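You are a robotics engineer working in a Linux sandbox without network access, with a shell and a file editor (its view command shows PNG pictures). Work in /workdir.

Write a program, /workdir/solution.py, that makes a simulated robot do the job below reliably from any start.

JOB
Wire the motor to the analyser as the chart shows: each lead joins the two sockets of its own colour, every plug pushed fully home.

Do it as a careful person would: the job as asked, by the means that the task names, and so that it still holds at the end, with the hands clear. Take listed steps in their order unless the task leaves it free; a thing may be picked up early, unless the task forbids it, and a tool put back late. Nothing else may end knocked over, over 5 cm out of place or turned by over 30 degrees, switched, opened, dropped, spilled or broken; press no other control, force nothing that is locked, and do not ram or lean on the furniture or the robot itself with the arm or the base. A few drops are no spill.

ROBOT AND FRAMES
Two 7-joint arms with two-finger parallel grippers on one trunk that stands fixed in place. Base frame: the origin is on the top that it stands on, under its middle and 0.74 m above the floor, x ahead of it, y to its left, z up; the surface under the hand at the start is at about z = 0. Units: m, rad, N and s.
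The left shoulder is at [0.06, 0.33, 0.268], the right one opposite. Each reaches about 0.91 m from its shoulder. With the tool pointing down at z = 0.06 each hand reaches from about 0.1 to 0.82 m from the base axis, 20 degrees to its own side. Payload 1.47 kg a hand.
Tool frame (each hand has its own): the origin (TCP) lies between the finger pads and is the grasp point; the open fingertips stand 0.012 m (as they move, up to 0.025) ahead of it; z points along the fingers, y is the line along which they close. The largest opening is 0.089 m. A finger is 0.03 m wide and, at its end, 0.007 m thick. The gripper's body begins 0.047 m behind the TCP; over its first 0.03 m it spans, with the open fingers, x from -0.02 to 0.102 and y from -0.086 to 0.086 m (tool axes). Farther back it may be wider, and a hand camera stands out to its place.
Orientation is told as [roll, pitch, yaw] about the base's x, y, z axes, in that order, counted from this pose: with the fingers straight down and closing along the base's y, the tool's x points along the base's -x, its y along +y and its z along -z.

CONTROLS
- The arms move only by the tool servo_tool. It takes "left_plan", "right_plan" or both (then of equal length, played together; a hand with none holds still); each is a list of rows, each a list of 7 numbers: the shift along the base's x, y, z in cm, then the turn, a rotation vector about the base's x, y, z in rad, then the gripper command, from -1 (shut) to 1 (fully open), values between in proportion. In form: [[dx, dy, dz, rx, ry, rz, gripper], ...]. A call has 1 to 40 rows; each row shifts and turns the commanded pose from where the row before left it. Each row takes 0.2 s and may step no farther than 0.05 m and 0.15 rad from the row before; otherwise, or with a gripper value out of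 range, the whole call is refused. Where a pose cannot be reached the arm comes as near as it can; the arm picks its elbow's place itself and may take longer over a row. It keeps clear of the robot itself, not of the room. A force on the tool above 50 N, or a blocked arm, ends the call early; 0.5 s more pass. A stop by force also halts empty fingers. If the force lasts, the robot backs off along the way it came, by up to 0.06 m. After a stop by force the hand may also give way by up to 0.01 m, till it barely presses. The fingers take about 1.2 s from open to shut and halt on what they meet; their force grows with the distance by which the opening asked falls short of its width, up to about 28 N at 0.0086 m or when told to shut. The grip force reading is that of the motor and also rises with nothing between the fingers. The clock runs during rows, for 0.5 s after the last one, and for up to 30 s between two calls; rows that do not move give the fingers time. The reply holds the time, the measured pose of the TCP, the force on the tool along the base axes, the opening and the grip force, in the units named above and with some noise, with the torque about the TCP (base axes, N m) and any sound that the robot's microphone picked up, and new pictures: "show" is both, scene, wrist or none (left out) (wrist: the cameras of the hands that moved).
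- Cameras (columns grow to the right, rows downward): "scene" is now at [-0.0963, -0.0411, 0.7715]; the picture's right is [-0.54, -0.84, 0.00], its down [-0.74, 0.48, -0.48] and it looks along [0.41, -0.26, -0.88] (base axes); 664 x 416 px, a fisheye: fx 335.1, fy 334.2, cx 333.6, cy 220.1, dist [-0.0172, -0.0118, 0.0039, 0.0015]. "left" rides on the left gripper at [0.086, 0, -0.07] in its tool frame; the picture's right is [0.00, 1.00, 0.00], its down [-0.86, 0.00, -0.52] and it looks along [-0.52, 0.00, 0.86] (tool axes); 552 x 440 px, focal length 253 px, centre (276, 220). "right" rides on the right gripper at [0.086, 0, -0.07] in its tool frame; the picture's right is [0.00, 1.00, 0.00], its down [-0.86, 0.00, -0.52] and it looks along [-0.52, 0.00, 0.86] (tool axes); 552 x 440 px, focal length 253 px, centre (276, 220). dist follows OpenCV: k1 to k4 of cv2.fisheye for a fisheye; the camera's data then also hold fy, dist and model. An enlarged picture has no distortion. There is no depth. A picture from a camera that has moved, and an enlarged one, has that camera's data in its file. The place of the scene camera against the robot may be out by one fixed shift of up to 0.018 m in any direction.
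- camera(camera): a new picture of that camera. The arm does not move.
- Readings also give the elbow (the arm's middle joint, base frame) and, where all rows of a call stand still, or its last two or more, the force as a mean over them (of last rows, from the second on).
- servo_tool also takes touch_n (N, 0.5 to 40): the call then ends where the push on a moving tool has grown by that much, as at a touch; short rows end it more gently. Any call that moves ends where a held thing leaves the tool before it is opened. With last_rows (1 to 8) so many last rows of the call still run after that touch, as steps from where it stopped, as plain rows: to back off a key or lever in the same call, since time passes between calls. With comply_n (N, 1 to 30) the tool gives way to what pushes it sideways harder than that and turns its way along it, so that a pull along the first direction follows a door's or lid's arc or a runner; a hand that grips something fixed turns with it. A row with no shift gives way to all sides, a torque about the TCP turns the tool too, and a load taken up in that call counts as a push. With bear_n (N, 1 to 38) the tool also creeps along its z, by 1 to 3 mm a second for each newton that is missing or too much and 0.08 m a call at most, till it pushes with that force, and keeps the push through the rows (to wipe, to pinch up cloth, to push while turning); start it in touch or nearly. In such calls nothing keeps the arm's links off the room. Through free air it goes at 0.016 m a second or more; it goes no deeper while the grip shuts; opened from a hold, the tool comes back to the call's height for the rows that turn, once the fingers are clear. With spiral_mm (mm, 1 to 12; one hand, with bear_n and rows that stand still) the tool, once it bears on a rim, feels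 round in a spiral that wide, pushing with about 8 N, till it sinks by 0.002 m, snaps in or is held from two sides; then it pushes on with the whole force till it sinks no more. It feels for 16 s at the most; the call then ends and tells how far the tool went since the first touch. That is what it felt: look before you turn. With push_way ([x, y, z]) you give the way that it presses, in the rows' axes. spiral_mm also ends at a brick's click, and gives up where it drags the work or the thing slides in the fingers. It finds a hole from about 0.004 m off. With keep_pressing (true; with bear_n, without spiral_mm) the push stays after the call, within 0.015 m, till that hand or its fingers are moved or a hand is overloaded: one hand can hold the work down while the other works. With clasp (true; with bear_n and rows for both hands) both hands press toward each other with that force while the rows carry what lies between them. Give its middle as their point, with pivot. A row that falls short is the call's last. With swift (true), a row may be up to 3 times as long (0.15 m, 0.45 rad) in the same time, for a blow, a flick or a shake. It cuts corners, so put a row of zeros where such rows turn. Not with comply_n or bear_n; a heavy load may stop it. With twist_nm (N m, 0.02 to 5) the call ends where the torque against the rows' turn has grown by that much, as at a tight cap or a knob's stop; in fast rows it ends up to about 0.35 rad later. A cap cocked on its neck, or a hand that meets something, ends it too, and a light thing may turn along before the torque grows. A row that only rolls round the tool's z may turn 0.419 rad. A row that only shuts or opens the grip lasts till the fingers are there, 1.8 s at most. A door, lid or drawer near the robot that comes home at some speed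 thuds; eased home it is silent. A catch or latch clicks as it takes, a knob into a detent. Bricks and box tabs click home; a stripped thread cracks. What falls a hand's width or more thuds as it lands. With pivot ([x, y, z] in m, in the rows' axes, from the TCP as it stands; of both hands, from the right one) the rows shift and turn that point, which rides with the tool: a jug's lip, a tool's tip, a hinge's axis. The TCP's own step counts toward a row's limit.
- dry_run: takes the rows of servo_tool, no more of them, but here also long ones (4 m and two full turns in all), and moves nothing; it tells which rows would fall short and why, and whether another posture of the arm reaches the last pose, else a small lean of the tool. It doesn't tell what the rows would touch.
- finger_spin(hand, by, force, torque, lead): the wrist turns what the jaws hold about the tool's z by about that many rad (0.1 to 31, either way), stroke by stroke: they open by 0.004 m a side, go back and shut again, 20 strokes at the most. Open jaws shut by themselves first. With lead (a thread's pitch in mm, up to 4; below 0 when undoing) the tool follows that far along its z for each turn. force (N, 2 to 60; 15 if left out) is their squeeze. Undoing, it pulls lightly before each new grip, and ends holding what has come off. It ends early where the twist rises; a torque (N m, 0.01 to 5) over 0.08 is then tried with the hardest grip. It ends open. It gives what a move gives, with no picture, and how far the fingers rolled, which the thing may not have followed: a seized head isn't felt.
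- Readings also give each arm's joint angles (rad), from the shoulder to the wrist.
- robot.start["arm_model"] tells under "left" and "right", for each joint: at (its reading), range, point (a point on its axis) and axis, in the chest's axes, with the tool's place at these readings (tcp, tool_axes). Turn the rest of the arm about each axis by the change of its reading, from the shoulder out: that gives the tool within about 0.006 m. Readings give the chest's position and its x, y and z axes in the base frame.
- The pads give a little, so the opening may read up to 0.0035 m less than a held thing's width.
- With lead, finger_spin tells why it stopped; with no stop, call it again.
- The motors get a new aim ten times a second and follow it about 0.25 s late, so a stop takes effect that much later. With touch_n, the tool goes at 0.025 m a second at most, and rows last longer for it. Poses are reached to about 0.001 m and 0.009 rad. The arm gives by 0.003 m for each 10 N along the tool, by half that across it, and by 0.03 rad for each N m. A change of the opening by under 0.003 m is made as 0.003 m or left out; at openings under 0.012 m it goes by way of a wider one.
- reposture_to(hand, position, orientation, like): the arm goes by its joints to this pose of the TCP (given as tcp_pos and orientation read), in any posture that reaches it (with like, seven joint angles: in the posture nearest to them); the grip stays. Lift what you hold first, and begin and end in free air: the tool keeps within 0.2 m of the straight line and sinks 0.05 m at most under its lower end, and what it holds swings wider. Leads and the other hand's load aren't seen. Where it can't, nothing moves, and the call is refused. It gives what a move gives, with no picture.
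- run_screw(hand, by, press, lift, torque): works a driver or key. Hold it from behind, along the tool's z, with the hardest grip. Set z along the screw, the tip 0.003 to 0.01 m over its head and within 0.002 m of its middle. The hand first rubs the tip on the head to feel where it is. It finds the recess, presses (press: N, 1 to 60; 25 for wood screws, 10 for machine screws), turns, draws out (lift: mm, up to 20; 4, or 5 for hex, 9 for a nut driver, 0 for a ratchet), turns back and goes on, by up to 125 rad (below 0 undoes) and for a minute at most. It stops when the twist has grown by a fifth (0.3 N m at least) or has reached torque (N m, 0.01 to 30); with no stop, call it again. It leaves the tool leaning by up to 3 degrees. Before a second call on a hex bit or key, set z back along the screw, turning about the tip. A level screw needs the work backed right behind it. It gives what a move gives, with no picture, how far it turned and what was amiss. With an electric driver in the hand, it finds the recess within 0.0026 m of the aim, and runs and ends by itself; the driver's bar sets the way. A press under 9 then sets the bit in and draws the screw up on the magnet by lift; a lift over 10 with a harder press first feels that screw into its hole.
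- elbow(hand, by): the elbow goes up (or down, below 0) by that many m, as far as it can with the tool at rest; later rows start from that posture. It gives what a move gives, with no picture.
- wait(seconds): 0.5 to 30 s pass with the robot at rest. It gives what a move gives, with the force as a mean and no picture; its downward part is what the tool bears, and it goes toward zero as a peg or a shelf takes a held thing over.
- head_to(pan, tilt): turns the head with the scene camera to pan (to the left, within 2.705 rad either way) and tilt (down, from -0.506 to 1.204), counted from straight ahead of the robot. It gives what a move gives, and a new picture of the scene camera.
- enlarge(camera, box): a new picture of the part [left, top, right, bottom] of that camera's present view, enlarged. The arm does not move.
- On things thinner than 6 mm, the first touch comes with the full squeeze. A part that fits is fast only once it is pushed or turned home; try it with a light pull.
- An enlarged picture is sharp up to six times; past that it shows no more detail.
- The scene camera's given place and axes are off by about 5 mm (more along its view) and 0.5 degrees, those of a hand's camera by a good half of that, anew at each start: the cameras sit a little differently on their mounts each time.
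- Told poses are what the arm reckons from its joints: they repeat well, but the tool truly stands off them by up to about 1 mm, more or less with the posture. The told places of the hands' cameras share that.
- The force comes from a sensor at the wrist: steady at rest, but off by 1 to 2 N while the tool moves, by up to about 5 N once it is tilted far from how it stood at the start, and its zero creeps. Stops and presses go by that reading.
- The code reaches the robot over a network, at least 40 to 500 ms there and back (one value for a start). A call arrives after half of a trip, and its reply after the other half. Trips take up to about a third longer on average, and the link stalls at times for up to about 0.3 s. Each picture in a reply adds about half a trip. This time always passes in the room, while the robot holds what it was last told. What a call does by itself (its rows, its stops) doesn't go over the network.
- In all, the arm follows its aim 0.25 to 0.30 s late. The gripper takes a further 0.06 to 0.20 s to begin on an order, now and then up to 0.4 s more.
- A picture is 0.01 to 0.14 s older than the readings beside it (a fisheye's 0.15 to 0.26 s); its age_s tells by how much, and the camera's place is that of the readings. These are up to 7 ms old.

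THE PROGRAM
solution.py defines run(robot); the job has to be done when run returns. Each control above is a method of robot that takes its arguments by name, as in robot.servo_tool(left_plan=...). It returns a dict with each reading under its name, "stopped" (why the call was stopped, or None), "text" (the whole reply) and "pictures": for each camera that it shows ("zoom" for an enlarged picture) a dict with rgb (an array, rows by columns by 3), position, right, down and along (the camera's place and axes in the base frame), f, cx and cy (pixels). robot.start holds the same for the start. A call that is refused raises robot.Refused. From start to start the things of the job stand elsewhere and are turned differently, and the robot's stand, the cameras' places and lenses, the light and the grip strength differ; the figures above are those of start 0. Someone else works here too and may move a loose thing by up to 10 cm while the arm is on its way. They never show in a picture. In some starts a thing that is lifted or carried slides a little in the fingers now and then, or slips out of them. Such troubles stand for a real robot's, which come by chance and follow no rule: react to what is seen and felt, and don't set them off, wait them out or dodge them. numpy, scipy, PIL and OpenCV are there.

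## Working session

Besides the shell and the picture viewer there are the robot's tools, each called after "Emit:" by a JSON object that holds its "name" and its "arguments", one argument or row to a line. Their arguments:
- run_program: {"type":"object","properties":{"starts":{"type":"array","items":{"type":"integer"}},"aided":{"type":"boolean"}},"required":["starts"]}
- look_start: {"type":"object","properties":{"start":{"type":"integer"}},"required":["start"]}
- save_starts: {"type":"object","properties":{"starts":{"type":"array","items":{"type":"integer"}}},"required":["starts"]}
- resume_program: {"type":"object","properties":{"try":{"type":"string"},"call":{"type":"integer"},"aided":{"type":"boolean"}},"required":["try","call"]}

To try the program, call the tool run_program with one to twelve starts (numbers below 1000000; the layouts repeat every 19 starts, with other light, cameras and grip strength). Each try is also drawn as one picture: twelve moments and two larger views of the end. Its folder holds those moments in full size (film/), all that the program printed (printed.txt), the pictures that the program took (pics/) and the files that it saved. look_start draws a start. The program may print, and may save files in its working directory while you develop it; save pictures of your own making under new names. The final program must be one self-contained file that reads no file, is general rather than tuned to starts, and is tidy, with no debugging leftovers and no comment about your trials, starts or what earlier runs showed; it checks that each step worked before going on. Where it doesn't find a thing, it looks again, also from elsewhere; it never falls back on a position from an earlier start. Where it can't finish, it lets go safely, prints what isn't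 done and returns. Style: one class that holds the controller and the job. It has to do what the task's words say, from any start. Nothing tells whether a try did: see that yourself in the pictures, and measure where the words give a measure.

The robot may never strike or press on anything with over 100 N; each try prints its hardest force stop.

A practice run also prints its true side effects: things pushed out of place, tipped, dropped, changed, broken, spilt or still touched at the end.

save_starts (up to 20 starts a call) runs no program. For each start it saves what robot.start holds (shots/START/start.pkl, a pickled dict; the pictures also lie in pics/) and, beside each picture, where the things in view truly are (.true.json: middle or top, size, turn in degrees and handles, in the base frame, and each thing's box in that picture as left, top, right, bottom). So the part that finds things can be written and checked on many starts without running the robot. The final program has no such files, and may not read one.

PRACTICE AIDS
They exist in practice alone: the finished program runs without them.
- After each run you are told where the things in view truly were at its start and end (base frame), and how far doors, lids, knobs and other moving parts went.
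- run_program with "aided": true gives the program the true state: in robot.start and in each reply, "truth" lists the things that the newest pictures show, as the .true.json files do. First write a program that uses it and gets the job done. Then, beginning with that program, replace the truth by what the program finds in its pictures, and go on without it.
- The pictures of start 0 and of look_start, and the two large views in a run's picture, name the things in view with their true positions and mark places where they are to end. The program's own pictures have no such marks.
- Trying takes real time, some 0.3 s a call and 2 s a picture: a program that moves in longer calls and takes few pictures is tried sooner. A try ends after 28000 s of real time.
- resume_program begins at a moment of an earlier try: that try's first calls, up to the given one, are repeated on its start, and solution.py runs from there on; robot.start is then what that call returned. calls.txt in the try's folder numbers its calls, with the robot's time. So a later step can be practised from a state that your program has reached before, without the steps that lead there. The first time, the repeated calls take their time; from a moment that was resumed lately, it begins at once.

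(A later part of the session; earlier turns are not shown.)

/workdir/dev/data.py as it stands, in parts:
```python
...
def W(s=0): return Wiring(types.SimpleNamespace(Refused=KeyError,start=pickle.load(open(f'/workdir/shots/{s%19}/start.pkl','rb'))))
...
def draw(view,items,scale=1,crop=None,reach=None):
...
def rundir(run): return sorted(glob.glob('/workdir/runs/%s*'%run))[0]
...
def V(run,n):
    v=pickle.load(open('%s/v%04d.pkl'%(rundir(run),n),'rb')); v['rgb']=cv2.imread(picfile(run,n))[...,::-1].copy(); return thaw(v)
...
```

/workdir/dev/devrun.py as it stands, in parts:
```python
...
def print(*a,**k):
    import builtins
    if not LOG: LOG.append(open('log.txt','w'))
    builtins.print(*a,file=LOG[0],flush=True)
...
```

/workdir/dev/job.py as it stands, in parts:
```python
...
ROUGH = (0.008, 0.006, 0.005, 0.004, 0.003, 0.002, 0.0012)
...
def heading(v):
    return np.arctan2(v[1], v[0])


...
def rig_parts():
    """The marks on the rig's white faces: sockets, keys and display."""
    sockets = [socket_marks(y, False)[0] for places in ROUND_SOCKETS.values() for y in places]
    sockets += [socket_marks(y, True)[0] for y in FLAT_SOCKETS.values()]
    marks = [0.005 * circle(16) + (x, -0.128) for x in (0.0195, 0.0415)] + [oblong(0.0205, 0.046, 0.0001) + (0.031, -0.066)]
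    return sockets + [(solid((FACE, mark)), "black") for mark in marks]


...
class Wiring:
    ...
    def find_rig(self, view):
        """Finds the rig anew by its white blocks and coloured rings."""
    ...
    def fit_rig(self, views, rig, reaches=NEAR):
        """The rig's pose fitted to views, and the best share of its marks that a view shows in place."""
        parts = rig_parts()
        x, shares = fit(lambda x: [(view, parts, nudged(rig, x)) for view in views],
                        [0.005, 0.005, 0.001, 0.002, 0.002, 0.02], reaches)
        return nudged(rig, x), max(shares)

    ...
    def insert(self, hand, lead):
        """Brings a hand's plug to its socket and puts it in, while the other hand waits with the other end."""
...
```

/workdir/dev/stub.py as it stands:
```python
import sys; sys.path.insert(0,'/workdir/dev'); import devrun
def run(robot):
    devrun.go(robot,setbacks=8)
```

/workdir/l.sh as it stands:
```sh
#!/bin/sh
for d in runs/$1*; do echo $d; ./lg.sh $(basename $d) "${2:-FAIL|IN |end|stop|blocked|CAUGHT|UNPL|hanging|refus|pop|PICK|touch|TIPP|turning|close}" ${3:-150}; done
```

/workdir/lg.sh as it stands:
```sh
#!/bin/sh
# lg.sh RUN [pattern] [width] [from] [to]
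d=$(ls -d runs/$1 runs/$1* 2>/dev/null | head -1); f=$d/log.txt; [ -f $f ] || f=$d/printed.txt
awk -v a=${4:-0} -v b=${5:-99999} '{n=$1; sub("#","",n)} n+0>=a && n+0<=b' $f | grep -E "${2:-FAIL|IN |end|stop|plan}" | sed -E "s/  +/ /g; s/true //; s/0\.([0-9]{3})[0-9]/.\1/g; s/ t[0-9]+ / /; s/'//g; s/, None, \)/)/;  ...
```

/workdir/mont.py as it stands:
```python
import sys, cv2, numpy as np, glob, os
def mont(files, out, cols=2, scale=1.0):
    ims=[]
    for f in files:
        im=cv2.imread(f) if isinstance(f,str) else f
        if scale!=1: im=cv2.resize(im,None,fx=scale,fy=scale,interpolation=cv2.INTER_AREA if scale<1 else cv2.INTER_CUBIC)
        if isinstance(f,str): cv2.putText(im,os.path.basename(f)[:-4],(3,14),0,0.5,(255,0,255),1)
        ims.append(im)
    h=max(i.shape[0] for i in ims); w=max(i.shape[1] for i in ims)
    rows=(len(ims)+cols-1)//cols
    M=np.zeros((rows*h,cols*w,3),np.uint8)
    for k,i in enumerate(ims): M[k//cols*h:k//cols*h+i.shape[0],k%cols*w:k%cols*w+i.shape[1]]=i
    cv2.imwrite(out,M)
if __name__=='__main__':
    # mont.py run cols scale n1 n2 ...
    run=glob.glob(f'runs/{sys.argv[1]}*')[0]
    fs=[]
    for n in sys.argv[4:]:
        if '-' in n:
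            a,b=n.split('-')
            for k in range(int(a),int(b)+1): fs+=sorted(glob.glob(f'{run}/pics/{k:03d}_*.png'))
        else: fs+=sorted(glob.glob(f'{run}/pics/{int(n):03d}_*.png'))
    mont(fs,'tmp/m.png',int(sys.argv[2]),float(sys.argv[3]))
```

Emit:
{"name": "run_program", "arguments": {
  "starts": [1004]
}}

```text
start 1004: the program ran to its end; ended at 1646 s after 769 calls; force stops 0; side effects: none; picture: runs/056_start1004/film.png
truly, at the start (base frame, m): blue phase lead middle [0.441, -0.217, 0.003]; blue phase plug middle [0.333, -0.211, 0.006], turned 98.0 degrees; blue phase plug middle [0.339, -0.253, 0.006], turned 98.0 degrees; yellow phase lead middle [0.305, 0.308, 0.003]; yellow phase plug middle [0.211, 0.36, 0.006], turned 72.0 degrees; yellow phase plug middle [0.197, 0.321, 0.006], turned 72.0 degrees; orange phase lead middle [0.243, 0.228, 0.003]; orange phase plug middle [0.143, 0.269, 0.006], turned 79.0 degrees; orange phase plug middle [0.134, 0.228, 0.006], turned 79.0 degrees; sensor lead middle [0.281, -0.304, 0.003]; sensor plug middle [0.196, -0.241, 0.006], turned 65.0 degrees; sensor plug middle [0.178, -0.279, 0.006], turned 65.0 degrees; wiring chart middle [0.535, 0.06, 0.133], turned -91.0 degrees; motor test rig middle [0.27, 0.008, 0.027], turned -106.0 degrees
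truly, at the end (base frame, m): blue phase lead middle [0.221, 0.05, 0.063]; blue phase plug middle [0.27, 0.137, 0.055], turned -61.0 degrees; blue phase plug middle [0.218, -0.044, 0.054], turned -43.0 degrees; yellow phase lead middle [0.21, 0.019, 0.064]; yellow phase plug middle [0.262, 0.108, 0.055], turned -62.0 degrees; yellow phase plug middle [0.21, -0.072, 0.055], turned -67.0 degrees; orange phase lead middle [0.197, -0.008, 0.067]; orange phase plug middle [0.254, 0.079, 0.055], turned -61.0 degrees; orange phase plug middle [0.202, -0.101, 0.054], turned -70.0 degrees; sensor lead middle [0.229, -0.009, 0.069]; sensor plug middle [0.245, 0.048, 0.058], turned -104.0 degrees; sensor plug middle [0.227, -0.012, 0.058], turned -106.0 degrees; wiring chart middle [0.535, 0.06, 0.133], turned -91.0 degrees
```

```bash
cd /workdir; cat runs/056_start1004/printed.txt; cp dev/stub.py solution.py
```

```text
(no output)
```

View /workdir/runs/056_start1004/film.png

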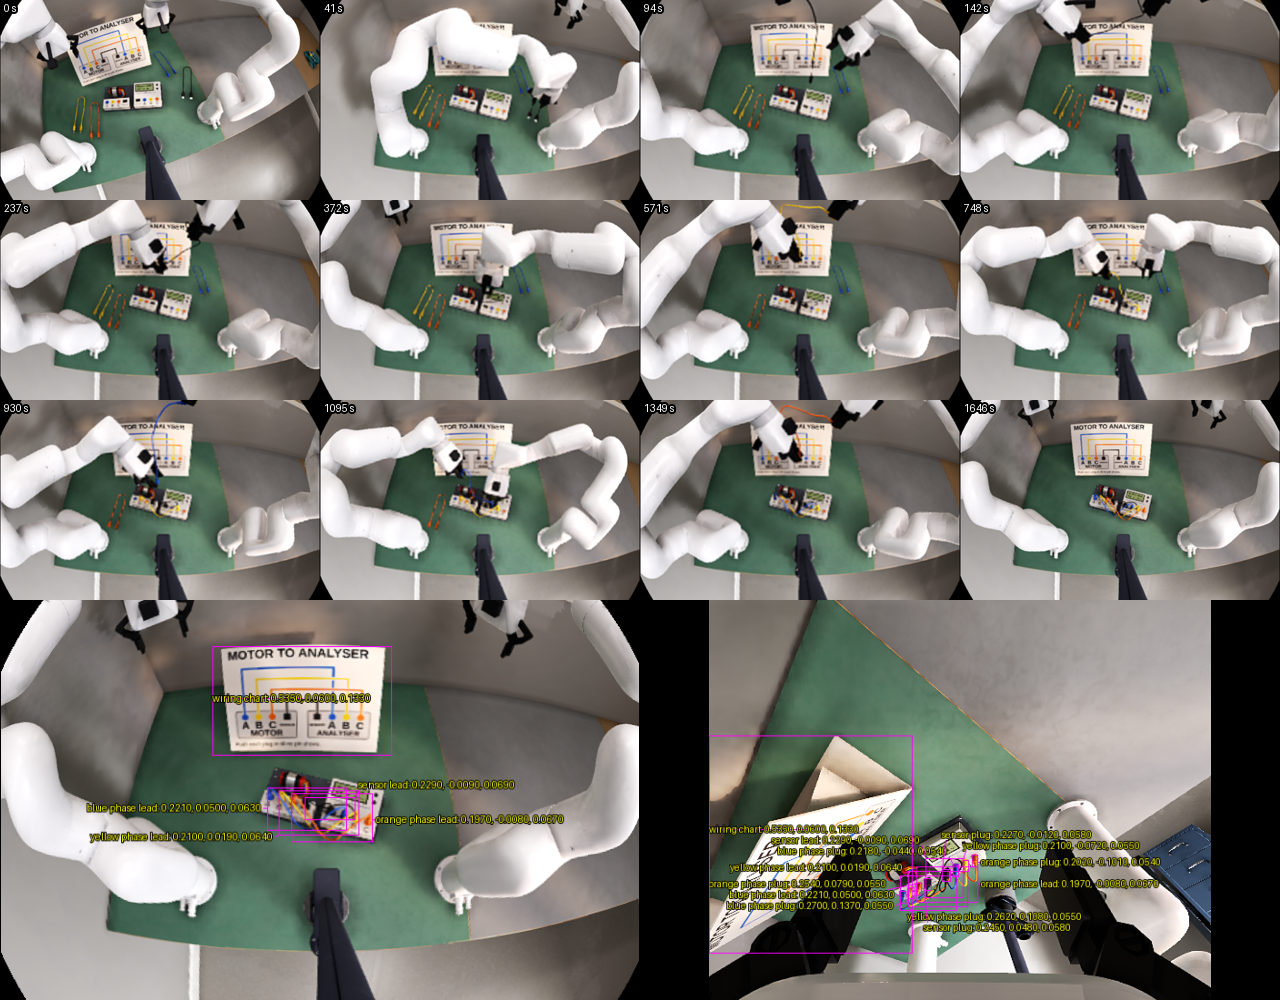

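```bash
cd /workdir; ls -l --time-style=full-iso runs/056_start1004 | cut -c24-; ls -l --time-style=full-iso runs/056_start1004/pics | sed -n '2,4p;$p' | cut -c24-; for d in runs/05[45]*; do echo $d $(stat -c %y $d/s0*.pkl | sed -n '1p;$p' | cut -c12-19) $(stat -c %y $d/film.png | cut -c12-19); done; uptime; ps aux --sort=-%cpu | head -5 | cut -c1-150
```

```text
t   17587 1970-01-01 00:00:00.000000000 +0000 calls.txt
t    4096 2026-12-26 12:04:05.295121800 +0000 film
t 1582550 1970-01-01 00:00:00.000000000 +0000 film.png
t   12288 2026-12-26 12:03:37.750271618 +0000 pics
t       0 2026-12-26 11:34:25.130694445 +0000 printed.txt
t   94174 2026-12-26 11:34:24.850225157 +0000 solution.py
t    195 1970-01-01 00:00:00.000000000 +0000 000_left.json
t 398193 1970-01-01 00:00:00.000000000 +0000 000_left.png
t    197 1970-01-01 00:00:00.000000000 +0000 000_right.json
t 585156 1970-01-01 00:00:00.000000000 +0000 831_zoom.png
runs/054_start63 10:16:06 10:37:37 00:00:00
runs/054_start65 10:16:04 10:43:22 00:00:00
runs/054_start66 10:15:55 10:38:01 00:00:00
runs/054_start69 10:16:03 10:41:34 00:00:00
runs/055_start65 11:02:17 11:22:37 00:00:00
runs/055_start69 11:02:16 11:20:36 00:00:00
runs/055_start71 11:02:20 11:19:23 00:00:00
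runs/055_start72 11:02:20 11:24:18 00:00:00
 12:04:33 up 12:19,  0 users,  load average: 0.29, 0.08, 0.08
USER       PID %CPU %MEM    VSZ   RSS TTY      STAT START   TIME COMMAND
root         1  0.3  0.3  68184 15524 ?        S<Ll Dec25   2:24 /process_api --firecracker-init --addr 0.0.0.0:2024 --max-ws-buffer-size 32768 --bloc
root     11440  0.2  0.0      0     0 ?        I    10:01   0:18 [kdamond.0]
root     10956  0.0  0.0      0     0 ?        I    08:40   0:01 [kworker/0:0-cgroup_pidlist_destroy]
```

Emit:
{"name": "run_program", "arguments": {
  "starts": [74,75,76,77,78,79,80,81,82,83,84,85],
  "aided": true
}}

```text
start 74: the program ran to its end; ended at 1483 s after 831 calls; force stops 0; side effects: none; picture: runs/057_start74/film.png
truly, at the start (base frame, m): blue phase lead middle [0.26, -0.175, 0.003]; blue phase plug middle [0.169, -0.113, 0.006], turned 74.0 degrees; blue phase plug middle [0.157, -0.153, 0.006], turned 74.0 degrees; yellow phase lead middle [0.31, 0.278, 0.003]; yellow phase plug middle [0.206, 0.309, 0.006], turned 85.0 degrees; yellow phase plug middle [0.202, 0.267, 0.006], turned 85.0 degrees; orange phase lead middle [0.419, 0.203, 0.003]; orange phase plug middle [0.316, 0.239, 0.006], turned 82.0 degrees; orange phase plug middle [0.31, 0.198, 0.006], turned 82.0 degrees; sensor lead middle [0.454, -0.418, 0.003]; sensor plug middle [0.377, -0.345, 0.006], turned 58.0 degrees; sensor plug middle [0.355, -0.381, 0.006], turned 58.0 degrees; motor test rig middle [0.364, -0.037, 0.027], turned -75.0 degrees; wiring chart middle [0.643, -0.091, 0.133], turned -97.0 degrees
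truly, at the end (base frame, m): blue phase lead middle [0.272, -0.033, 0.084]; blue phase plug middle [0.345, -0.108, 0.055], turned -100.0 degrees; blue phase plug middle [0.298, 0.073, 0.055], turned -33.0 degrees; yellow phase lead middle [0.295, -0.059, 0.073]; yellow phase plug middle [0.306, 0.045, 0.056], turned -31.0 degrees; yellow phase plug middle [0.353, -0.137, 0.055], turned -28.0 degrees; orange phase lead middle [0.325, -0.079, 0.088]; orange phase plug middle [0.313, 0.016, 0.055], turned -31.0 degrees; orange phase plug middle [0.361, -0.166, 0.055], turned -29.0 degrees; sensor lead middle [0.287, -0.071, 0.056]; sensor plug middle [0.337, -0.078, 0.057], turned -74.0 degrees; sensor plug middle [0.321, -0.015, 0.057], turned -75.0 degrees; wiring chart middle [0.643, -0.091, 0.133], turned -97.0 degrees

start 75: the program ran to its end; ended at 1545 s after 862 calls; force stops 0; side effects: none; picture: runs/057_start75/film.png
truly, at the start (base frame, m): blue phase lead middle [0.218, -0.152, 0.003]; blue phase plug middle [0.124, -0.099, 0.006], turned 72.0 degrees; blue phase plug middle [0.111, -0.139, 0.006], turned 72.0 degrees; yellow phase lead middle [0.26, 0.293, 0.003]; yellow phase plug middle [0.155, 0.319, 0.006], turned 87.0 degrees; yellow phase plug middle [0.152, 0.278, 0.006], turned 87.0 degrees; orange phase lead middle [0.351, 0.266, 0.004]; orange phase plug middle [0.246, 0.295, 0.007], turned 85.0 degrees; orange phase plug middle [0.243, 0.253, 0.006], turned 86.0 degrees; sensor lead middle [0.375, -0.248, 0.003]; sensor plug middle [0.269, -0.248, 0.006], turned 101.0 degrees; sensor plug middle [0.277, -0.289, 0.006], turned 101.0 degrees; wiring chart middle [0.564, 0.11, 0.133], turned -98.0 degrees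; motor test rig middle [0.278, 0.03, 0.027], turned -97.0 degrees
truly, at the end (base frame, m): blue phase lead middle [0.195, 0.068, 0.074]; blue phase plug middle [0.234, -0.029, 0.055], turned -139.0 degrees; blue phase plug middle [0.258, 0.158, 0.055], turned -92.0 degrees; yellow phase lead middle [0.206, 0.036, 0.077]; yellow phase plug middle [0.254, 0.128, 0.054], turned -52.0 degrees; yellow phase plug middle [0.23, -0.058, 0.054], turned -58.0 degrees; orange phase lead middle [0.215, 0.006, 0.084]; orange phase plug middle [0.251, 0.098, 0.054], turned -52.0 degrees; orange phase plug middle [0.226, -0.088, 0.055], turned -53.0 degrees; sensor lead middle [0.193, 0.029, 0.058]; sensor plug middle [0.238, 0.003, 0.057], turned -98.0 degrees; sensor plug middle [0.246, 0.067, 0.058], turned -98.0 degrees; wiring chart middle [0.564, 0.11, 0.133], turned -98.0 degrees

start 76: the program ran to its end; ended at 1791 s after 971 calls; force stops 0; side effects: none; picture: runs/057_start76/film.png
truly, at the start (base frame, m): blue phase lead middle [0.315, -0.233, 0.004]; blue phase plug middle [0.255, -0.146, 0.006], turned 81.0 degrees; blue phase plug middle [0.248, -0.187, 0.006], turned 81.0 degrees; yellow phase lead middle [0.308, 0.246, 0.003]; yellow phase plug middle [0.211, 0.294, 0.006], turned 75.0 degrees; yellow phase plug middle [0.2, 0.253, 0.006], turned 75.0 degrees; orange phase lead middle [0.301, 0.138, 0.003]; orange phase plug middle [0.194, 0.155, 0.006], turned 92.0 degrees; orange phase plug middle [0.196, 0.113, 0.006], turned 92.0 degrees; sensor lead middle [0.254, -0.234, 0.003]; sensor plug middle [0.152, -0.196, 0.006], turned 102.0 degrees; sensor plug middle [0.161, -0.238, 0.006], turned 102.0 degrees;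 wiring chart middle [0.613, -0.073, 0.133], turned -101.0 degrees; motor test rig middle [0.375, -0.053, 0.027], turned -91.0 degrees
truly, at the end (base frame, m): blue phase lead middle [0.341, -0.017, 0.079]; blue phase plug middle [0.338, -0.116, 0.055], turned 39.0 degrees; blue phase plug middle [0.342, 0.072, 0.054], turned -89.0 degrees; yellow phase lead middle [0.289, -0.048, 0.074]; yellow phase plug middle [0.337, -0.146, 0.055], turned -139.0 degrees; yellow phase plug middle [0.341, 0.042, 0.054], turned -87.0 degrees; orange phase lead middle [0.315, -0.083, 0.078]; orange phase plug middle [0.34, 0.012, 0.055], turned -45.0 degrees; orange phase plug middle [0.337, -0.176, 0.055], turned -41.0 degrees; sensor lead middle [0.345, -0.001, 0.075]; sensor plug middle [0.339, -0.083, 0.057], turned -92.0 degrees; sensor plug middle [0.34, -0.02, 0.057], turned -91.0 degrees; wiring chart middle [0.613, -0.073, 0.133], turned -101.0 degrees

start 77: the program ran to its end; ended at 1627 s after 874 calls; force stops 0; side effects: none; picture: runs/057_start77/film.png
truly, at the start (base frame, m): blue phase lead middle [0.3, -0.241, 0.003]; blue phase plug middle [0.193, -0.224, 0.006], turned 92.0 degrees; yellow phase lead middle [0.217, 0.189, 0.008]; yellow phase plug middle [0.109, 0.165, 0.006], turned 123.0 degrees; yellow phase plug middle [0.132, 0.13, 0.006], turned 123.0 degrees; orange phase lead middle [0.308, 0.182, 0.003]; orange phase plug middle [0.206, 0.218, 0.006], turned 82.0 degrees; orange phase plug middle [0.2, 0.177, 0.006], turned 82.0 degrees; sensor lead middle [0.301, -0.387, 0.003]; sensor plug middle [0.204, -0.344, 0.006], turned 77.0 degrees; sensor plug middle [0.195, -0.385, 0.006], turned 77.0 degrees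; wiring chart middle [0.56, -0.043, 0.133], turned -92.0 degrees; motor test rig middle [0.341, -0.043, 0.027], turned -89.0 degrees
truly, at the end (base frame, m): blue phase lead middle [0.251, -0.016, 0.092]; blue phase plug middle [0.305, -0.107, 0.055], turned -91.0 degrees; blue phase plug middle [0.303, 0.08, 0.054], turned -45.0 degrees; yellow phase lead middle [0.28, -0.048, 0.065]; yellow phase plug middle [0.304, 0.051, 0.055], turned -46.0 degrees; yellow phase plug middle [0.306, -0.137, 0.055], turned -43.0 degrees; orange phase lead middle [0.251, -0.072, 0.096]; orange phase plug middle [0.306, -0.167, 0.055], turned -119.0 degrees; sensor lead middle [0.31, -0.016, 0.062]; sensor plug middle [0.304, -0.012, 0.057], turned -91.0 degrees; sensor plug middle [0.305, -0.075, 0.057], turned -91.0 degrees

start 78: the program ran to its end; ended at 1918 s after 898 calls; force stops 0; side effects: none; picture: runs/057_start78/film.png
truly, at the start (base frame, m): blue phase lead middle [0.403, -0.207, 0.003]; blue phase plug middle [0.295, -0.226, 0.006], turned 115.0 degrees; blue phase plug middle [0.312, -0.264, 0.006], turned 115.0 degrees; yellow phase lead middle [0.296, 0.229, 0.003]; yellow phase plug middle [0.191, 0.257, 0.006], turned 86.0 degrees; yellow phase plug middle [0.188, 0.215, 0.006], turned 86.0 degrees; orange phase lead middle [0.28, 0.147, 0.003]; orange phase plug middle [0.175, 0.139, 0.006], turned 99.0 degrees; orange phase plug middle [0.182, 0.098, 0.006], turned 99.0 degrees; sensor lead middle [0.45, -0.344, 0.003]; sensor plug middle [0.357, -0.356, 0.006], turned 125.0 degrees; sensor plug middle [0.381, -0.39, 0.006], turned 125.0 degrees; motor test rig middle [0.346, -0.025, 0.027], turned -81.0 degrees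; wiring chart middle [0.595, -0.127, 0.133], turned -90.0 degrees
truly, at the end (base frame, m): blue phase lead middle [0.254, -0.005, 0.091]; blue phase plug middle [0.321, -0.094, 0.055], turned -126.0 degrees; blue phase plug middle [0.292, 0.092, 0.055], turned -81.0 degrees; yellow phase lead middle [0.258, -0.038, 0.092]; yellow phase plug middle [0.325, -0.124, 0.055], turned -111.0 degrees; yellow phase plug middle [0.296, 0.062, 0.055], turned -78.0 degrees; orange phase lead middle [0.263, -0.07, 0.096]; orange phase plug middle [0.33, -0.153, 0.055], turned -113.0 degrees; orange phase plug middle [0.301, 0.032, 0.054], turned -64.0 degrees; sensor lead middle [0.286, -0.018, 0.053]; sensor plug middle [0.306, 0.001, 0.057], turned -82.0 degrees; sensor plug middle [0.316, -0.061, 0.057], turned -80.0 degrees; wiring chart middle [0.595, -0.127, 0.133], turned -90.0 degrees

start 79: the program ran to its end; ended at 2294 s after 1148 calls; force stops 0; side effects: none; picture: runs/057_start79/film.png
truly, at the start (base frame, m): blue phase lead middle [0.409, -0.269, 0.003]; blue phase plug middle [0.317, -0.213, 0.006], turned 69.0 degrees; blue phase plug middle [0.302, -0.252, 0.006], turned 69.0 degrees; yellow phase lead middle [0.446, 0.405, 0.003]; yellow phase plug middle [0.338, 0.412, 0.006], turned 98.0 degrees; yellow phase plug middle [0.343, 0.37, 0.006], turned 98.0 degrees; orange phase lead middle [0.383, 0.21, 0.02]; orange phase plug middle [0.346, 0.253, 0.006], turned 56.0 degrees; orange phase plug middle [0.323, 0.218, 0.006], turned 56.0 degrees; sensor lead middle [0.36, -0.365, 0.003]; sensor plug middle [0.275, -0.301, 0.006], turned 64.0 degrees; sensor plug middle [0.257, -0.339, 0.006], turned 64.0 degrees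; wiring chart middle [0.531, 0.077, 0.133], turned -88.0 degrees; motor test rig middle [0.25, 0.013, 0.027], turned -91.0 degrees
truly, at the end (base frame, m): blue phase lead middle [0.183, 0.039, 0.072]; blue phase plug middle [0.216, 0.138, 0.055], turned -46.0 degrees; blue phase plug middle [0.214, -0.05, 0.055], turned -45.0 degrees; yellow phase lead middle [0.201, 0.018, 0.077]; yellow phase plug middle [0.215, 0.108, 0.055], turned -138.0 degrees; yellow phase plug middle [0.213, -0.08, 0.055], turned -136.0 degrees; orange phase lead middle [0.182, -0.032, 0.099]; orange phase plug middle [0.213, -0.11, 0.054], turned 116.0 degrees; orange phase plug middle [0.215, 0.078, 0.055], turned 45.0 degrees; sensor lead middle [0.165, 0.008, 0.057]; sensor plug middle [0.213, -0.019, 0.057], turned -91.0 degrees; sensor plug middle [0.215, 0.046, 0.058], turned -92.0 degrees; wiring chart middle [0.531, 0.077, 0.133], turned -88.0 degrees

start 80: the program ran to its end; ended at 2730 s after 1315 calls; force stops 0; side effects: none; picture: runs/057_start80/film.png
truly, at the start (base frame, m): blue phase lead middle [0.281, -0.201, 0.003]; blue phase plug middle [0.182, -0.167, 0.006], turned 118.0 degrees; blue phase plug middle [0.202, -0.204, 0.006], turned 118.0 degrees; yellow phase lead middle [0.276, 0.276, 0.003]; yellow phase plug middle [0.169, 0.26, 0.006], turned 109.0 degrees; yellow phase plug middle [0.183, 0.221, 0.006], turned 109.0 degrees; orange phase lead middle [0.375, 0.183, 0.003]; orange phase plug middle [0.268, 0.198, 0.006], turned 93.0 degrees; orange phase plug middle [0.27, 0.156, 0.006], turned 93.0 degrees; sensor lead middle [0.367, -0.327, 0.003]; sensor plug middle [0.268, -0.288, 0.006], turned 80.0 degrees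; sensor plug middle [0.261, -0.33, 0.006], turned 80.0 degrees; wiring chart middle [0.63, -0.022, 0.133], turned -102.0 degrees; motor test rig middle [0.359, -0.044, 0.027], turned -73.0 degrees
truly, at the end (base frame, m): blue phase lead middle [0.266, -0.033, 0.08]; blue phase plug middle [0.343, -0.116, 0.057], turned -74.0 degrees; blue phase plug middle [0.288, 0.064, 0.055], turned -65.0 degrees; yellow phase lead middle [0.319, -0.073, 0.088]; yellow phase plug middle [0.297, 0.035, 0.055], turned -25.0 degrees; yellow phase plug middle [0.352, -0.145, 0.056], turned -36.0 degrees; orange phase lead middle [0.283, -0.101, 0.089]; orange phase plug middle [0.361, -0.173, 0.055], turned -77.0 degrees; orange phase plug middle [0.305, 0.006, 0.054], turned -27.0 degrees; sensor lead middle [0.338, -0.079, 0.066]; sensor plug middle [0.315, -0.023, 0.057], turned -71.0 degrees; sensor plug middle [0.333, -0.085, 0.057], turned -72.0 degrees

start 81: the program ran to its end; ended at 45 s after 26 calls; force stops 0; side effects: none; picture: runs/057_start81/film.png
truly, at the start (base frame, m): blue phase lead middle [0.269, -0.145, 0.003]; blue phase plug middle [0.179, -0.082, 0.006], turned 79.0 degrees; blue phase plug middle [0.171, -0.123, 0.006], turned 79.0 degrees; yellow phase lead middle [0.246, 0.243, 0.003]; yellow phase plug middle [0.159, 0.242, 0.006], turned 71.0 degrees; yellow phase plug middle [0.145, 0.203, 0.006], turned 71.0 degrees; orange phase lead middle [0.404, 0.248, 0.003]; orange phase plug middle [0.321, 0.277, 0.006], turned 78.0 degrees; orange phase plug middle [0.312, 0.236, 0.006], turned 78.0 degrees; sensor lead middle [0.347, -0.315, 0.003]; sensor plug middle [0.249, -0.275, 0.006], turned 79.0 degrees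; sensor plug middle [0.241, -0.316, 0.006], turned 79.0 degrees; wiring chart middle [0.575, 0.079, 0.133], turned -81.0 degrees; motor test rig middle [0.323, 0.036, 0.027], turned -94.0 degrees
truly, at the end (base frame, m): blue phase lead middle [0.269, -0.145, 0.003]; blue phase plug middle [0.179, -0.082, 0.006], turned 79.0 degrees; blue phase plug middle [0.171, -0.123, 0.006], turned 79.0 degrees; yellow phase lead middle [0.246, 0.243, 0.003]; yellow phase plug middle [0.159, 0.242, 0.006], turned 71.0 degrees; yellow phase plug middle [0.145, 0.203, 0.006], turned 71.0 degrees; orange phase lead middle [0.404, 0.248, 0.003]; orange phase plug middle [0.321, 0.277, 0.006], turned 78.0 degrees; orange phase plug middle [0.312, 0.236, 0.006], turned 78.0 degrees; sensor lead middle [0.347, -0.315, 0.003]; sensor plug middle [0.249, -0.275, 0.006], turned 79.0 degrees; sensor plug middle [0.241, -0.316, 0.006], turned 79.0 degrees; wiring chart middle [0.575, 0.079, 0.133], turned -81.0 degrees

start 82: the program ran to its end; ended at 1856 s after 924 calls; force stops 0; side effects: none; picture: runs/057_start82/film.png
truly, at the start (base frame, m): blue phase lead middle [0.42, -0.341, 0.003]; blue phase plug middle [0.318, -0.306, 0.006], turned 82.0 degrees; blue phase plug middle [0.312, -0.347, 0.006], turned 82.0 degrees; yellow phase lead middle [0.223, 0.254, 0.003]; yellow phase plug middle [0.115, 0.243, 0.006], turned 107.0 degrees; yellow phase plug middle [0.127, 0.203, 0.006], turned 107.0 degrees; orange phase lead middle [0.306, 0.197, 0.003]; orange phase plug middle [0.205, 0.158, 0.006], turned 122.0 degrees; orange phase plug middle [0.228, 0.122, 0.006], turned 122.0 degrees; sensor lead middle [0.306, -0.408, 0.003];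 sensor plug middle [0.203, -0.383, 0.006], turned 88.0 degrees; sensor plug middle [0.201, -0.425, 0.006], turned 87.0 degrees; wiring chart middle [0.552, -0.034, 0.133], turned -91.0 degrees; motor test rig middle [0.254, -0.077, 0.027], turned -91.0 degrees
truly, at the end (base frame, m): blue phase lead middle [0.166, -0.043, 0.086]; blue phase plug middle [0.217, -0.141, 0.055], turned -139.0 degrees; yellow phase lead middle [0.192, -0.085, 0.067]; yellow phase plug middle [0.219, 0.017, 0.056], turned -16.0 degrees; yellow phase plug middle [0.217, -0.171, 0.055], turned -48.0 degrees; orange phase lead middle [0.165, -0.102, 0.092]; orange phase plug middle [0.217, -0.201, 0.054], turned -134.0 degrees; orange phase plug middle [0.219, -0.013, 0.055], turned -89.0 degrees; sensor lead middle [0.234, -0.069, 0.061]; sensor plug middle [0.218, -0.046, 0.057], turned -89.0 degrees; sensor plug middle [0.218, -0.109, 0.058], turned -92.0 degrees

start 83: the program ran to its end; ended at 1675 s after 874 calls; force stops 0; side effects: none; picture: runs/057_start83/film.png
truly, at the start (base frame, m): blue phase lead middle [0.141, -0.133, 0.025]; blue phase plug middle [0.041, -0.123, 0.006], turned 97.0 degrees; blue phase plug middle [0.045, -0.165, 0.006], turned 97.0 degrees; yellow phase lead middle [0.327, 0.391, 0.003]; yellow phase plug middle [0.22, 0.377, 0.006], turned 109.0 degrees; yellow phase plug middle [0.233, 0.337, 0.006], turned 109.0 degrees; orange phase lead middle [0.242, 0.222, 0.003]; orange phase plug middle [0.138, 0.253, 0.006], turned 84.0 degrees; orange phase plug middle [0.134, 0.211, 0.006], turned 84.0 degrees; sensor lead middle [0.317, -0.231, 0.003]; sensor plug middle [0.218, -0.268, 0.006], turned 122.0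 degrees; sensor plug middle [0.24, -0.304, 0.006], turned 122.0 degrees; wiring chart middle [0.519, -0.085, 0.133], turned -79.0 degrees; motor test rig middle [0.214, 0.002, 0.027], turned -78.0 degrees
truly, at the end (base frame, m): blue phase lead middle [0.125, 0.021, 0.077]; blue phase plug middle [0.192, -0.068, 0.055], turned -166.0 degrees; blue phase plug middle [0.152, 0.115, 0.055], turned -42.0 degrees; yellow phase lead middle [0.14, -0.007, 0.076]; yellow phase plug middle [0.159, 0.086, 0.054], turned -121.0 degrees; yellow phase plug middle [0.199, -0.098, 0.055], turned -122.0 degrees; orange phase lead middle [0.131, -0.045, 0.093]; orange phase plug middle [0.205, -0.127, 0.055], turned -102.0 degrees; orange phase plug middle [0.165, 0.057, 0.055], turned -76.0 degrees; sensor lead middle [0.128, -0.009, 0.059]; sensor plug middle [0.185, -0.038, 0.057], turned -77.0 degrees; sensor plug middle [0.172, 0.025, 0.057], turned -77.0 degrees; wiring chart middle [0.519, -0.085, 0.133], turned -79.0 degrees

start 84: the program ran to its end; ended at 1744 s after 968 calls; force stops 0; side effects: none; picture: runs/057_start84/film.png
truly, at the start (base frame, m): blue phase lead middle [0.286, -0.238, 0.003]; blue phase plug middle [0.178, -0.24, 0.006], turned 102.0 degrees; blue phase plug middle [0.187, -0.281, 0.006], turned 102.0 degrees; yellow phase lead middle [0.405, 0.237, 0.003]; yellow phase plug middle [0.31, 0.288, 0.006], turned 72.0 degrees; yellow phase plug middle [0.297, 0.248, 0.006], turned 72.0 degrees; orange phase lead middle [0.273, 0.161, 0.003]; orange phase plug middle [0.171, 0.198, 0.006], turned 81.0 degrees; orange phase plug middle [0.165, 0.156, 0.006], turned 81.0 degrees; sensor lead middle [0.328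, -0.337, 0.003]; sensor plug middle [0.219, -0.331, 0.006], turned 110.0 degrees; sensor plug middle [0.233, -0.37, 0.006], turned 110.0 degrees; wiring chart middle [0.479, -0.104, 0.133], turned -89.0 degrees; motor test rig middle [0.201, -0.036, 0.027], turned -86.0 degrees
truly, at the end (base frame, m): blue phase lead middle [0.124, -0.017, 0.078]; blue phase plug middle [0.157, 0.085, 0.055], turned -42.0 degrees; blue phase plug middle [0.17, -0.103, 0.055], turned -42.0 degrees; yellow phase lead middle [0.13, -0.037, 0.077]; yellow phase plug middle [0.159, 0.055, 0.054], turned -130.0 degrees; yellow phase plug middle [0.172, -0.133, 0.055], turned -129.0 degrees; orange phase lead middle [0.114, -0.069, 0.098]; orange phase plug middle [0.174, -0.162, 0.054], turned -115.0 degrees; orange phase plug middle [0.161, 0.025, 0.055], turned -85.0 degrees; sensor lead middle [0.122, -0.031, 0.059]; sensor plug middle [0.163, -0.007, 0.057], turned 93.0 degrees; sensor plug middle [0.167, -0.069, 0.058], turned -87.0 degrees; wiring chart middle [0.479, -0.104, 0.133], turned -89.0 degrees

start 85: the program ran to its end; ended at 1489 s after 822 calls; force stops 0; side effects: none; picture: runs/057_start85/film.png
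truly, at the start (base frame, m): blue phase lead middle [0.393, -0.293, 0.003]; blue phase plug middle [0.315, -0.218, 0.006], turned 57.0 degrees; blue phase plug middle [0.293, -0.254, 0.006], turned 57.0 degrees; yellow phase lead middle [0.438, 0.296, 0.003]; yellow phase plug middle [0.333, 0.322, 0.006], turned 88.0 degrees; yellow phase plug middle [0.331, 0.28, 0.006], turned 88.0 degrees; orange phase lead middle [0.366, 0.166, 0.003]; orange phase plug middle [0.281, 0.204, 0.006], turned 53.0 degrees; orange phase plug middle [0.255, 0.17, 0.006], turned 53.0 degrees; sensor lead middle [0.27, -0.328, 0.003]; sensor plug middle [0.188, -0.262, 0.006], turned 62.0 degrees; sensor plug middle [0.168, -0.299, 0.006], turned 62.0 degrees; wiring chart middle [0.604, -0.08, 0.133], turned -99.0 degrees; motor test rig middle [0.372, -0.007, 0.027], turned -91.0 degrees
truly, at the end (base frame, m): blue phase lead middle [0.288, 0.027, 0.075]; blue phase plug middle [0.335, -0.07, 0.054], turned -117.0 degrees; blue phase plug middle [0.338, 0.117, 0.054], turned -88.0 degrees; yellow phase lead middle [0.322, -0.004, 0.08]; yellow phase plug middle [0.337, 0.087, 0.054], turned -141.0 degrees; yellow phase plug middle [0.335, -0.101, 0.055], turned -134.0 degrees; orange phase lead middle [0.295, -0.035, 0.084]; orange phase plug middle [0.337, 0.057, 0.055], turned -159.0 degrees; orange phase plug middle [0.334, -0.131, 0.055], turned -91.0 degrees; sensor lead middle [0.281, -0.005, 0.062]; sensor plug middle [0.335, -0.039, 0.057], turned -91.0 degrees; sensor plug middle [0.337, 0.026, 0.057], turned -93.0 degrees; wiring chart middle [0.604, -0.08, 0.133], turned -99.0 degrees
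```

```bash
cd /workdir; awk 'NR%8==1' tmp/mon.txt; ./l.sh 057 "FAIL|end|stop|blocked|UNPL|refused [^r]|pop|touch|TIPP|NONE|thud" 150
```

```text
runs/057_start74
#831 end 8 {black: 0, yellow: 0, blue: 0, orange: 0}
runs/057_start75
#862 end 8 {black: 0, yellow: 0, blue: 0, orange: 0}
runs/057_start76
#669 FAIL the pin does not meet the rigs face [advance, insert, enter]
#971 end 8 {black: 1, yellow: 0, blue: 0, orange: 0}
runs/057_start77
#874 end 8 {black: 0, yellow: 0, blue: 0, orange: 0}
runs/057_start78
#898 end 8 {black: 0, yellow: 0, blue: 0, orange: 0}
runs/057_start79
#669 hanging NONE []
#679 TIPPED right [-.003 .326 -.945]
#680 FAIL the orange plug is not seen hanging at the catching place [advance, catch, present]
#759 FAIL the orange plug is caught askew [advance, catch]
#845 FAIL the orange plug is caught askew [advance, catch]
#923 FAIL the orange plug is caught askew [advance, catch]
#1147 end 8 {black: 0, yellow: 0, blue: 0, orange: 4}
runs/057_start80
#343 FAIL the yellow plug is not seen in the fingers [advance, insert, enter, look_at_socket]
#435 touch 8 [ .376 -.137 0.106 ] [-0.6 -1.1 -2.1]
#669 FAIL the blue plug does not go home [advance, insert, push_home]
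#1077 touch 8 [ .354 -.111 .084] [-0.1 -0.1 1. ]
 #1079 [heard: pop]
#1081 UNPLUGGED right
#1156 touch 8 [ .354 -.112 .084] [ 0.5 -0.1 1.9]
 #1158 [heard: pop]
#1160 UNPLUGGED right
 #1236 [heard: pop]
#1238 UNPLUGGED right
#1314 end 8 {black: 0, yellow: 1, blue: 5, orange: 0}
runs/057_start81
#9 FAIL the left hands views of the rig disagree [survey, calibrate]
#17 FAIL the left hands views of the rig disagree [survey, calibrate]
#25 FAIL the left hands views of the rig disagree [survey, calibrate]
#26 end 0 {black: 0, yellow: 0, blue: 0, orange: 0}
runs/057_start82
#924 end 8 {black: 0, yellow: 0, blue: 0, orange: 0}
runs/057_start83
#874 end 8 {black: 0, yellow: 0, blue: 0, orange: 0}
runs/057_start84
#968 end 8 {black: 0, yellow: 0, blue: 0, orange: 0}
runs/057_start85
#822 end 8 {black: 0, yellow: 0, blue: 0, orange: 0}awk: fatal: cannot open file `tmp/mon.txt' for reading: No such file or directory
```

```bash
cd /workdir; for d in runs/057*; do echo $(basename $d | cut -c10-) $(grep GAPS $d/log.txt | sed -E 's/.*GAPS (l|r)[a-z]+/|/; s/\([0-9.]+\)//g; s/(bla|yel|blu|ora) //g'); done
```

```text
74 | 0.0 | 0.0 | 0.6 1.0 | 0.0 0.2 | 1.0 0.6 0.6 | 0.0 0.0 0.0 | 0.8 1.0 0.5 0.1 | 0.0 0.0 0.0 0.0
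75 | 1.1 | 0.0 | 1.4 0.0 | 0.0 0.2 | 1.4 0.0 0.0 | 0.0 0.2 0.0 | 1.4 0.0 0.0 0.0 | 0.0 0.4 0.0 0.0
76 | 0.0 | 0.4 | 0.0 0.0 | 0.1 0.0 | 0.0 0.0 0.4 | 0.1 0.0 0.0 | 0.0 0.0 0.6 0.0 | 0.0 0.0 0.4 0.0
77 | 0.0 | 0.0 | 0.5 0.7 | 0.0 0.0 | 0.4 0.4 0.0 | 0.0 0.0 0.0 | 0.3 0.5 0.0 0.7 | 0.0 0.0 0.0 0.2
78 | 0.7 | 0.5 | 0.7 0.4 | 0.4 0.5 | 0.5 0.9 0.0 | 0.3 0.5 0.1 | 0.6 0.7 0.0 0.4 | 0.4 0.4 0.0 0.0
79 | 0.3 | 0.0 | 0.7 0.6 | 0.2 0.0 | 1.0 0.7 0.7 | 0.6 0.0 0.0 | 1.2 0.7 0.5 0.1 | 0.4 0.0 0.0 0.0
80 | 0.5 | 0.4 | 0.4 0.5 | 0.5 0.9 | 0.3 0.3 0.3 | 0.5 1.0 2.7 | 0.3 0.4 0.3 0.0 | 0.5 0.9 2.5 0.6 | 0.3 0.5 0.1 0.0 | 0.0 0.8 0.3 2.7 | 0.2 0.4 0.3 0.0 | 0.0 0.8 0.3 2.7 | 0.3 0.4 0.3 0.0 | 0.0 0.8 0.3 1.9
81
82 | 0.5 | 0.6 | 0.4 1.1 | 0.9 0.6 | 0.4 0.6 0.6 | 0.9 0.4 0.0 | 0.7 0.9 0.6 0.0 | 0.8 0.3 0.0 0.0
83 | 0.6 | 0.0 | 0.6 0.0 | 0.1 0.2 | 0.8 0.0 0.7 | 0.3 0.0 0.0 | 0.7 0.0 0.6 0.8 | 0.2 0.0 0.0 0.0
84 | 0.0 | 1.0 | 0.3 0.0 | 0.0 0.2 | 0.4 0.0 0.0 | 0.0 0.0 0.0 | 0.2 0.0 0.0 0.1 | 1.5 0.0 0.0 0.0
85 | 0.0 | 0.0 | 0.1 0.0 | 0.0 0.0 | 0.0 0.0 0.0 | 0.0 0.0 0.0 | 0.0 0.0 0.0 0.0 | 0.0 0.0 0.0 0.3
```

```bash
cd /workdir; cat runs/057_start81/log.txt | cut -c1-150; cat > tmp/t.py <<'E'
import sys; sys.path.insert(0,'/workdir/dev')
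from data import *
run='057_start81'; ims=[]
ns=sorted(int(f[-8:-4]) for f in glob.glob(rundir(run)+'/v*.pkl')); print(ns)
w=W(81)
for n in ns[1:4]:
    v=V(run,n); rig=w.find_rig(v); r2,sh=w.fit_rig([v],rig,ROUGH); print(n,rig[0],heading(rig[1][:,0]),r2[0],sh)
    ims.append(cv2.resize(draw(v,[(rig_parts(),rig)]),(552,440)))
mont(ims,'/workdir/tmp/m.png',3,1)
E
python3 tmp/t.py
```

```text
#9 t15 FAIL Run the left hand's views of the rig disagree ['survey:1059', 'calibrate:1038']
#17 t29 FAIL Run the left hand's views of the rig disagree ['survey:1059', 'calibrate:1038']
#25 t44 FAIL Run the left hand's views of the rig disagree ['survey:1059', 'calibrate:1038']
#26 t44 end 0 {'black': 0, 'yellow': 0, 'blue': 0, 'orange': 0}
[0, 4, 6, 8, 10, 12, 14, 16, 18, 20, 22, 24, 26]
4 [0.329 0.045 0.   ] -0.08726646259971647 [0.3306 0.0456 0.    ] 0.30294247601034685
6 [0.32  0.033 0.   ] -0.08726646259971647 [ 0.3206  0.0345 -0.0036] 0.5957244478405305
8 [0.323 0.033 0.   ] -0.08726646259971647 [ 0.3238  0.0344 -0.0021] 0.2574581763732511
```

View /workdir/tmp/m.png

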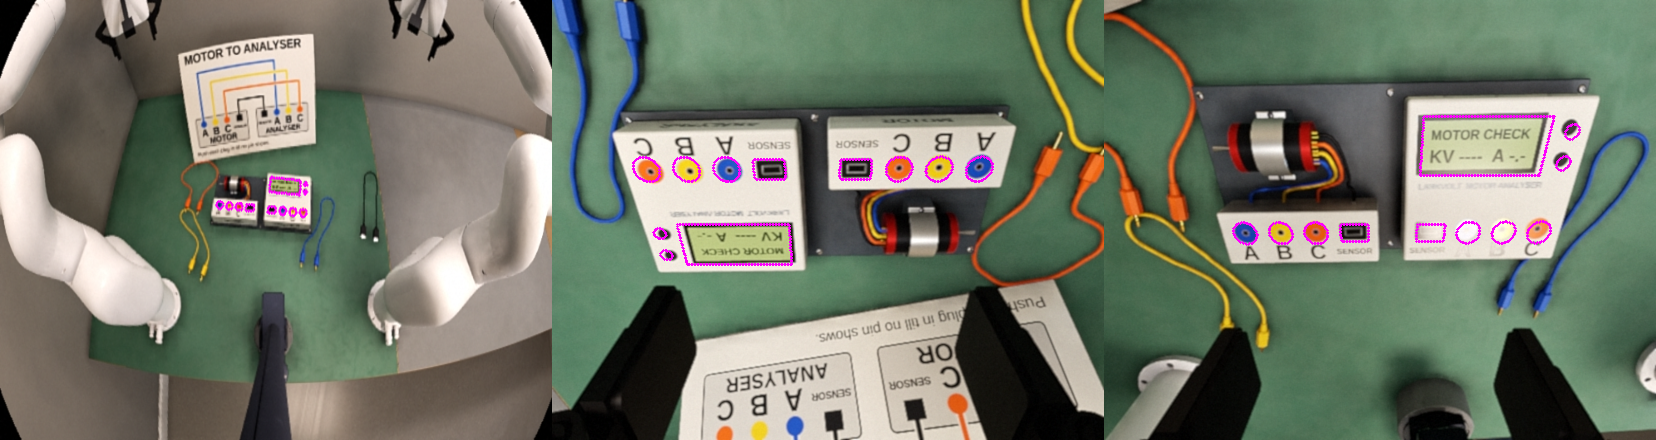

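```bash
cd /workdir; ./lg.sh 057_start80 "press|GAPS|IN |FAIL|touch|UNPL" 230 600 1320 | sed -E 's/(z0 [0-9.]+).* ([^ ]+ [^ ]+ [^ ]+ [^ ]+)$/\1 .. \2/'
```

```text
#635 press 13 False z0 87.5 .. -5.0:-1,0,10 -5.4,2,12 -5.7:-0,1,15 -4.4,-2,1
#643 press 18 False z0 82.9 .. -1.0:-1,0,13 -1.6:-2,0,16 -1.8:-2,1,19 0.2,-2,2
#665 press 30 False z0 83.7 .. -10.5,1,18 -10.6,2,22 -10.6,0,25 -10.7:-1,1,
#669 FAIL the blue plug does not go home [advance, insert, push_home]
#762 press 13 False z0 84.2 .. -3.6:-1,1,11 -3.9:-1,2,13 -4.4:-2,2,17 -3.7,0,1
#771 press 18 False z0 80.6 .. -0.7:-1,1,14 -1.2:-1,1,17 -1.8:-2,2,20 -1.0,-2,0
#782 press 30 True z0 84.3 .. -1.5:-2,1,14 -1.6:-3,0,16 -4.8,-2,8 -4.8,-4,0
#783 IN (blue, motor) | err [-0.4 0.7 -1. ] yaw17 tilt89
#830 press 13 False z0 80.5 .. -0.8:-1,-0,11 -1.1:-2,-1,13 -1.6:-2,-1,15 -1.3,2,0
#839 press 18 False z0 79.2 .. -1.5:-0,-1,14 -1.8:-1,-0,16 -2.0:-2,-1,19 -1.5,2,1
#850 press 30 True z0 84.3 .. -0.8:-2,-1,14 -1.2:-2,-1,15 -1.9:-1,-1,16 -0.5,1,4
#851 IN (blue, analyser) | err [-0.1 0. -4. ] yaw16 tilt89
#860 GAPS left bla 0.3(0.21) yel 0.3(0.33) blu 0.3(0.14)
#864 GAPS right bla 0.5(0.27) yel 1.0(0.34) blu 2.7(0.43)
#989 press 13 False z0 80.0 .. -1.0:-1,1,10 -1.1:-1,1,10 -1.7:-1,1,13 -1.3,-2,0
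#997 press 18 True z0 78.7 .. -0.5:-1,1,14 -1.1:-2,2,16 -4.8,-0,7 -4.7,-2,-1
#998 IN (orange, motor) | err [-0.9 1.4 -0. ] yaw60 tilt90
#1045 press 13 False z0 80.7 .. -0.5:-1,0,10 -0.8:-2,0,12 -1.8:-2,-0,15 -1.5,2,0
#1052 press 18 True z0 79.2 .. -0.1:-1,-1,11 -0.2:-2,-1,14 -2.9,1,8 -2.9,2,-0
#1053 IN (orange, analyser) | err [-0.5 -0.3 -1. ] yaw15 tilt89
#1061 GAPS left bla 0.3(0.24) yel 0.4(0.32) blu 0.3(0.16) ora 0.0(0.31)
#1065 GAPS right bla 0.5(0.28) yel 0.9(0.34) blu 2.5(0.46) ora 0.6(0.31)
#1077 touch 8 [ .354 -.111 .084] [-0.1 -0.1 1. ]
#1081 UNPLUGGED right
#1120 press 13 False z0 87.7 .. -1.5:-1,-1,12 -1.9:-2,-1,13 -2.4:-1,-1,15 -2.3,1,3
#1130 press 18 True z0 85.4 .. -1.5:-1,-1,16 -2.0:-2,-1,18 -3.4:-2,-1,19 -1.8,2,3
#1131 IN (blue, analyser) | err [-0.1 0. -4. ] yaw17 tilt88
#1140 GAPS left bla 0.3(0.23) yel 0.5(0.36) blu 0.1(0.14) ora 0.0(0.32)
#1144 GAPS right bla 0.0(0.27) yel 0.8(0.30) ora 0.3(0.30) blu 2.7(0.44)
#1156 touch 8 [ .354 -.112 .084] [ 0.5 -0.1 1.9]
#1160 UNPLUGGED right
#1198 press 13 False z0 86.9 .. -0.5:-1,-0,10 -1.0:-2,-0,12 -1.6:-1,-1,14 -1.3,2,1
#1208 press 18 True z0 85.5 .. -1.9:-1,-0,15 -3.0:-2,-0,17 -3.4:-2,-1,18 -1.7,2,4
#1209 IN (blue, analyser) | err [-0.1 0. -4. ] yaw17 tilt89
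#1218 GAPS left bla 0.2(0.21) yel 0.4(0.35) blu 0.3(0.18) ora 0.0(0.32)
#1222 GAPS right bla 0.0(0.26) yel 0.8(0.37) ora 0.3(0.28) blu 2.7(0.45)
#1238 UNPLUGGED right
#1275 press 13 False z0 80.1 .. -0.5:-1,0,10 -0.7:-1,-2,11 -1.5:-2,-1,14 -1.3,3,1
#1285 press 18 False z0 78.8 .. -0.6:-2,-2,17 -2.0:-3,-0,18 -2.1:-2,-2,19 -1.5,2,0
#1295 press 30 True z0 84.1 .. -0.1:-2,-2,13 -0.4:-2,-1,14 -1.5:-1,-1,15 -0.9,2,0
#1296 IN (blue, analyser) | err [-0.1 0. -2. ] yaw17 tilt89
#1305 GAPS left bla 0.3(0.22) yel 0.4(0.35) blu 0.3(0.19) ora 0.0(0.33)
#1309 GAPS right bla 0.0(0.27) yel 0.8(0.28) ora 0.3(0.30) blu 1.9(0.41)
```

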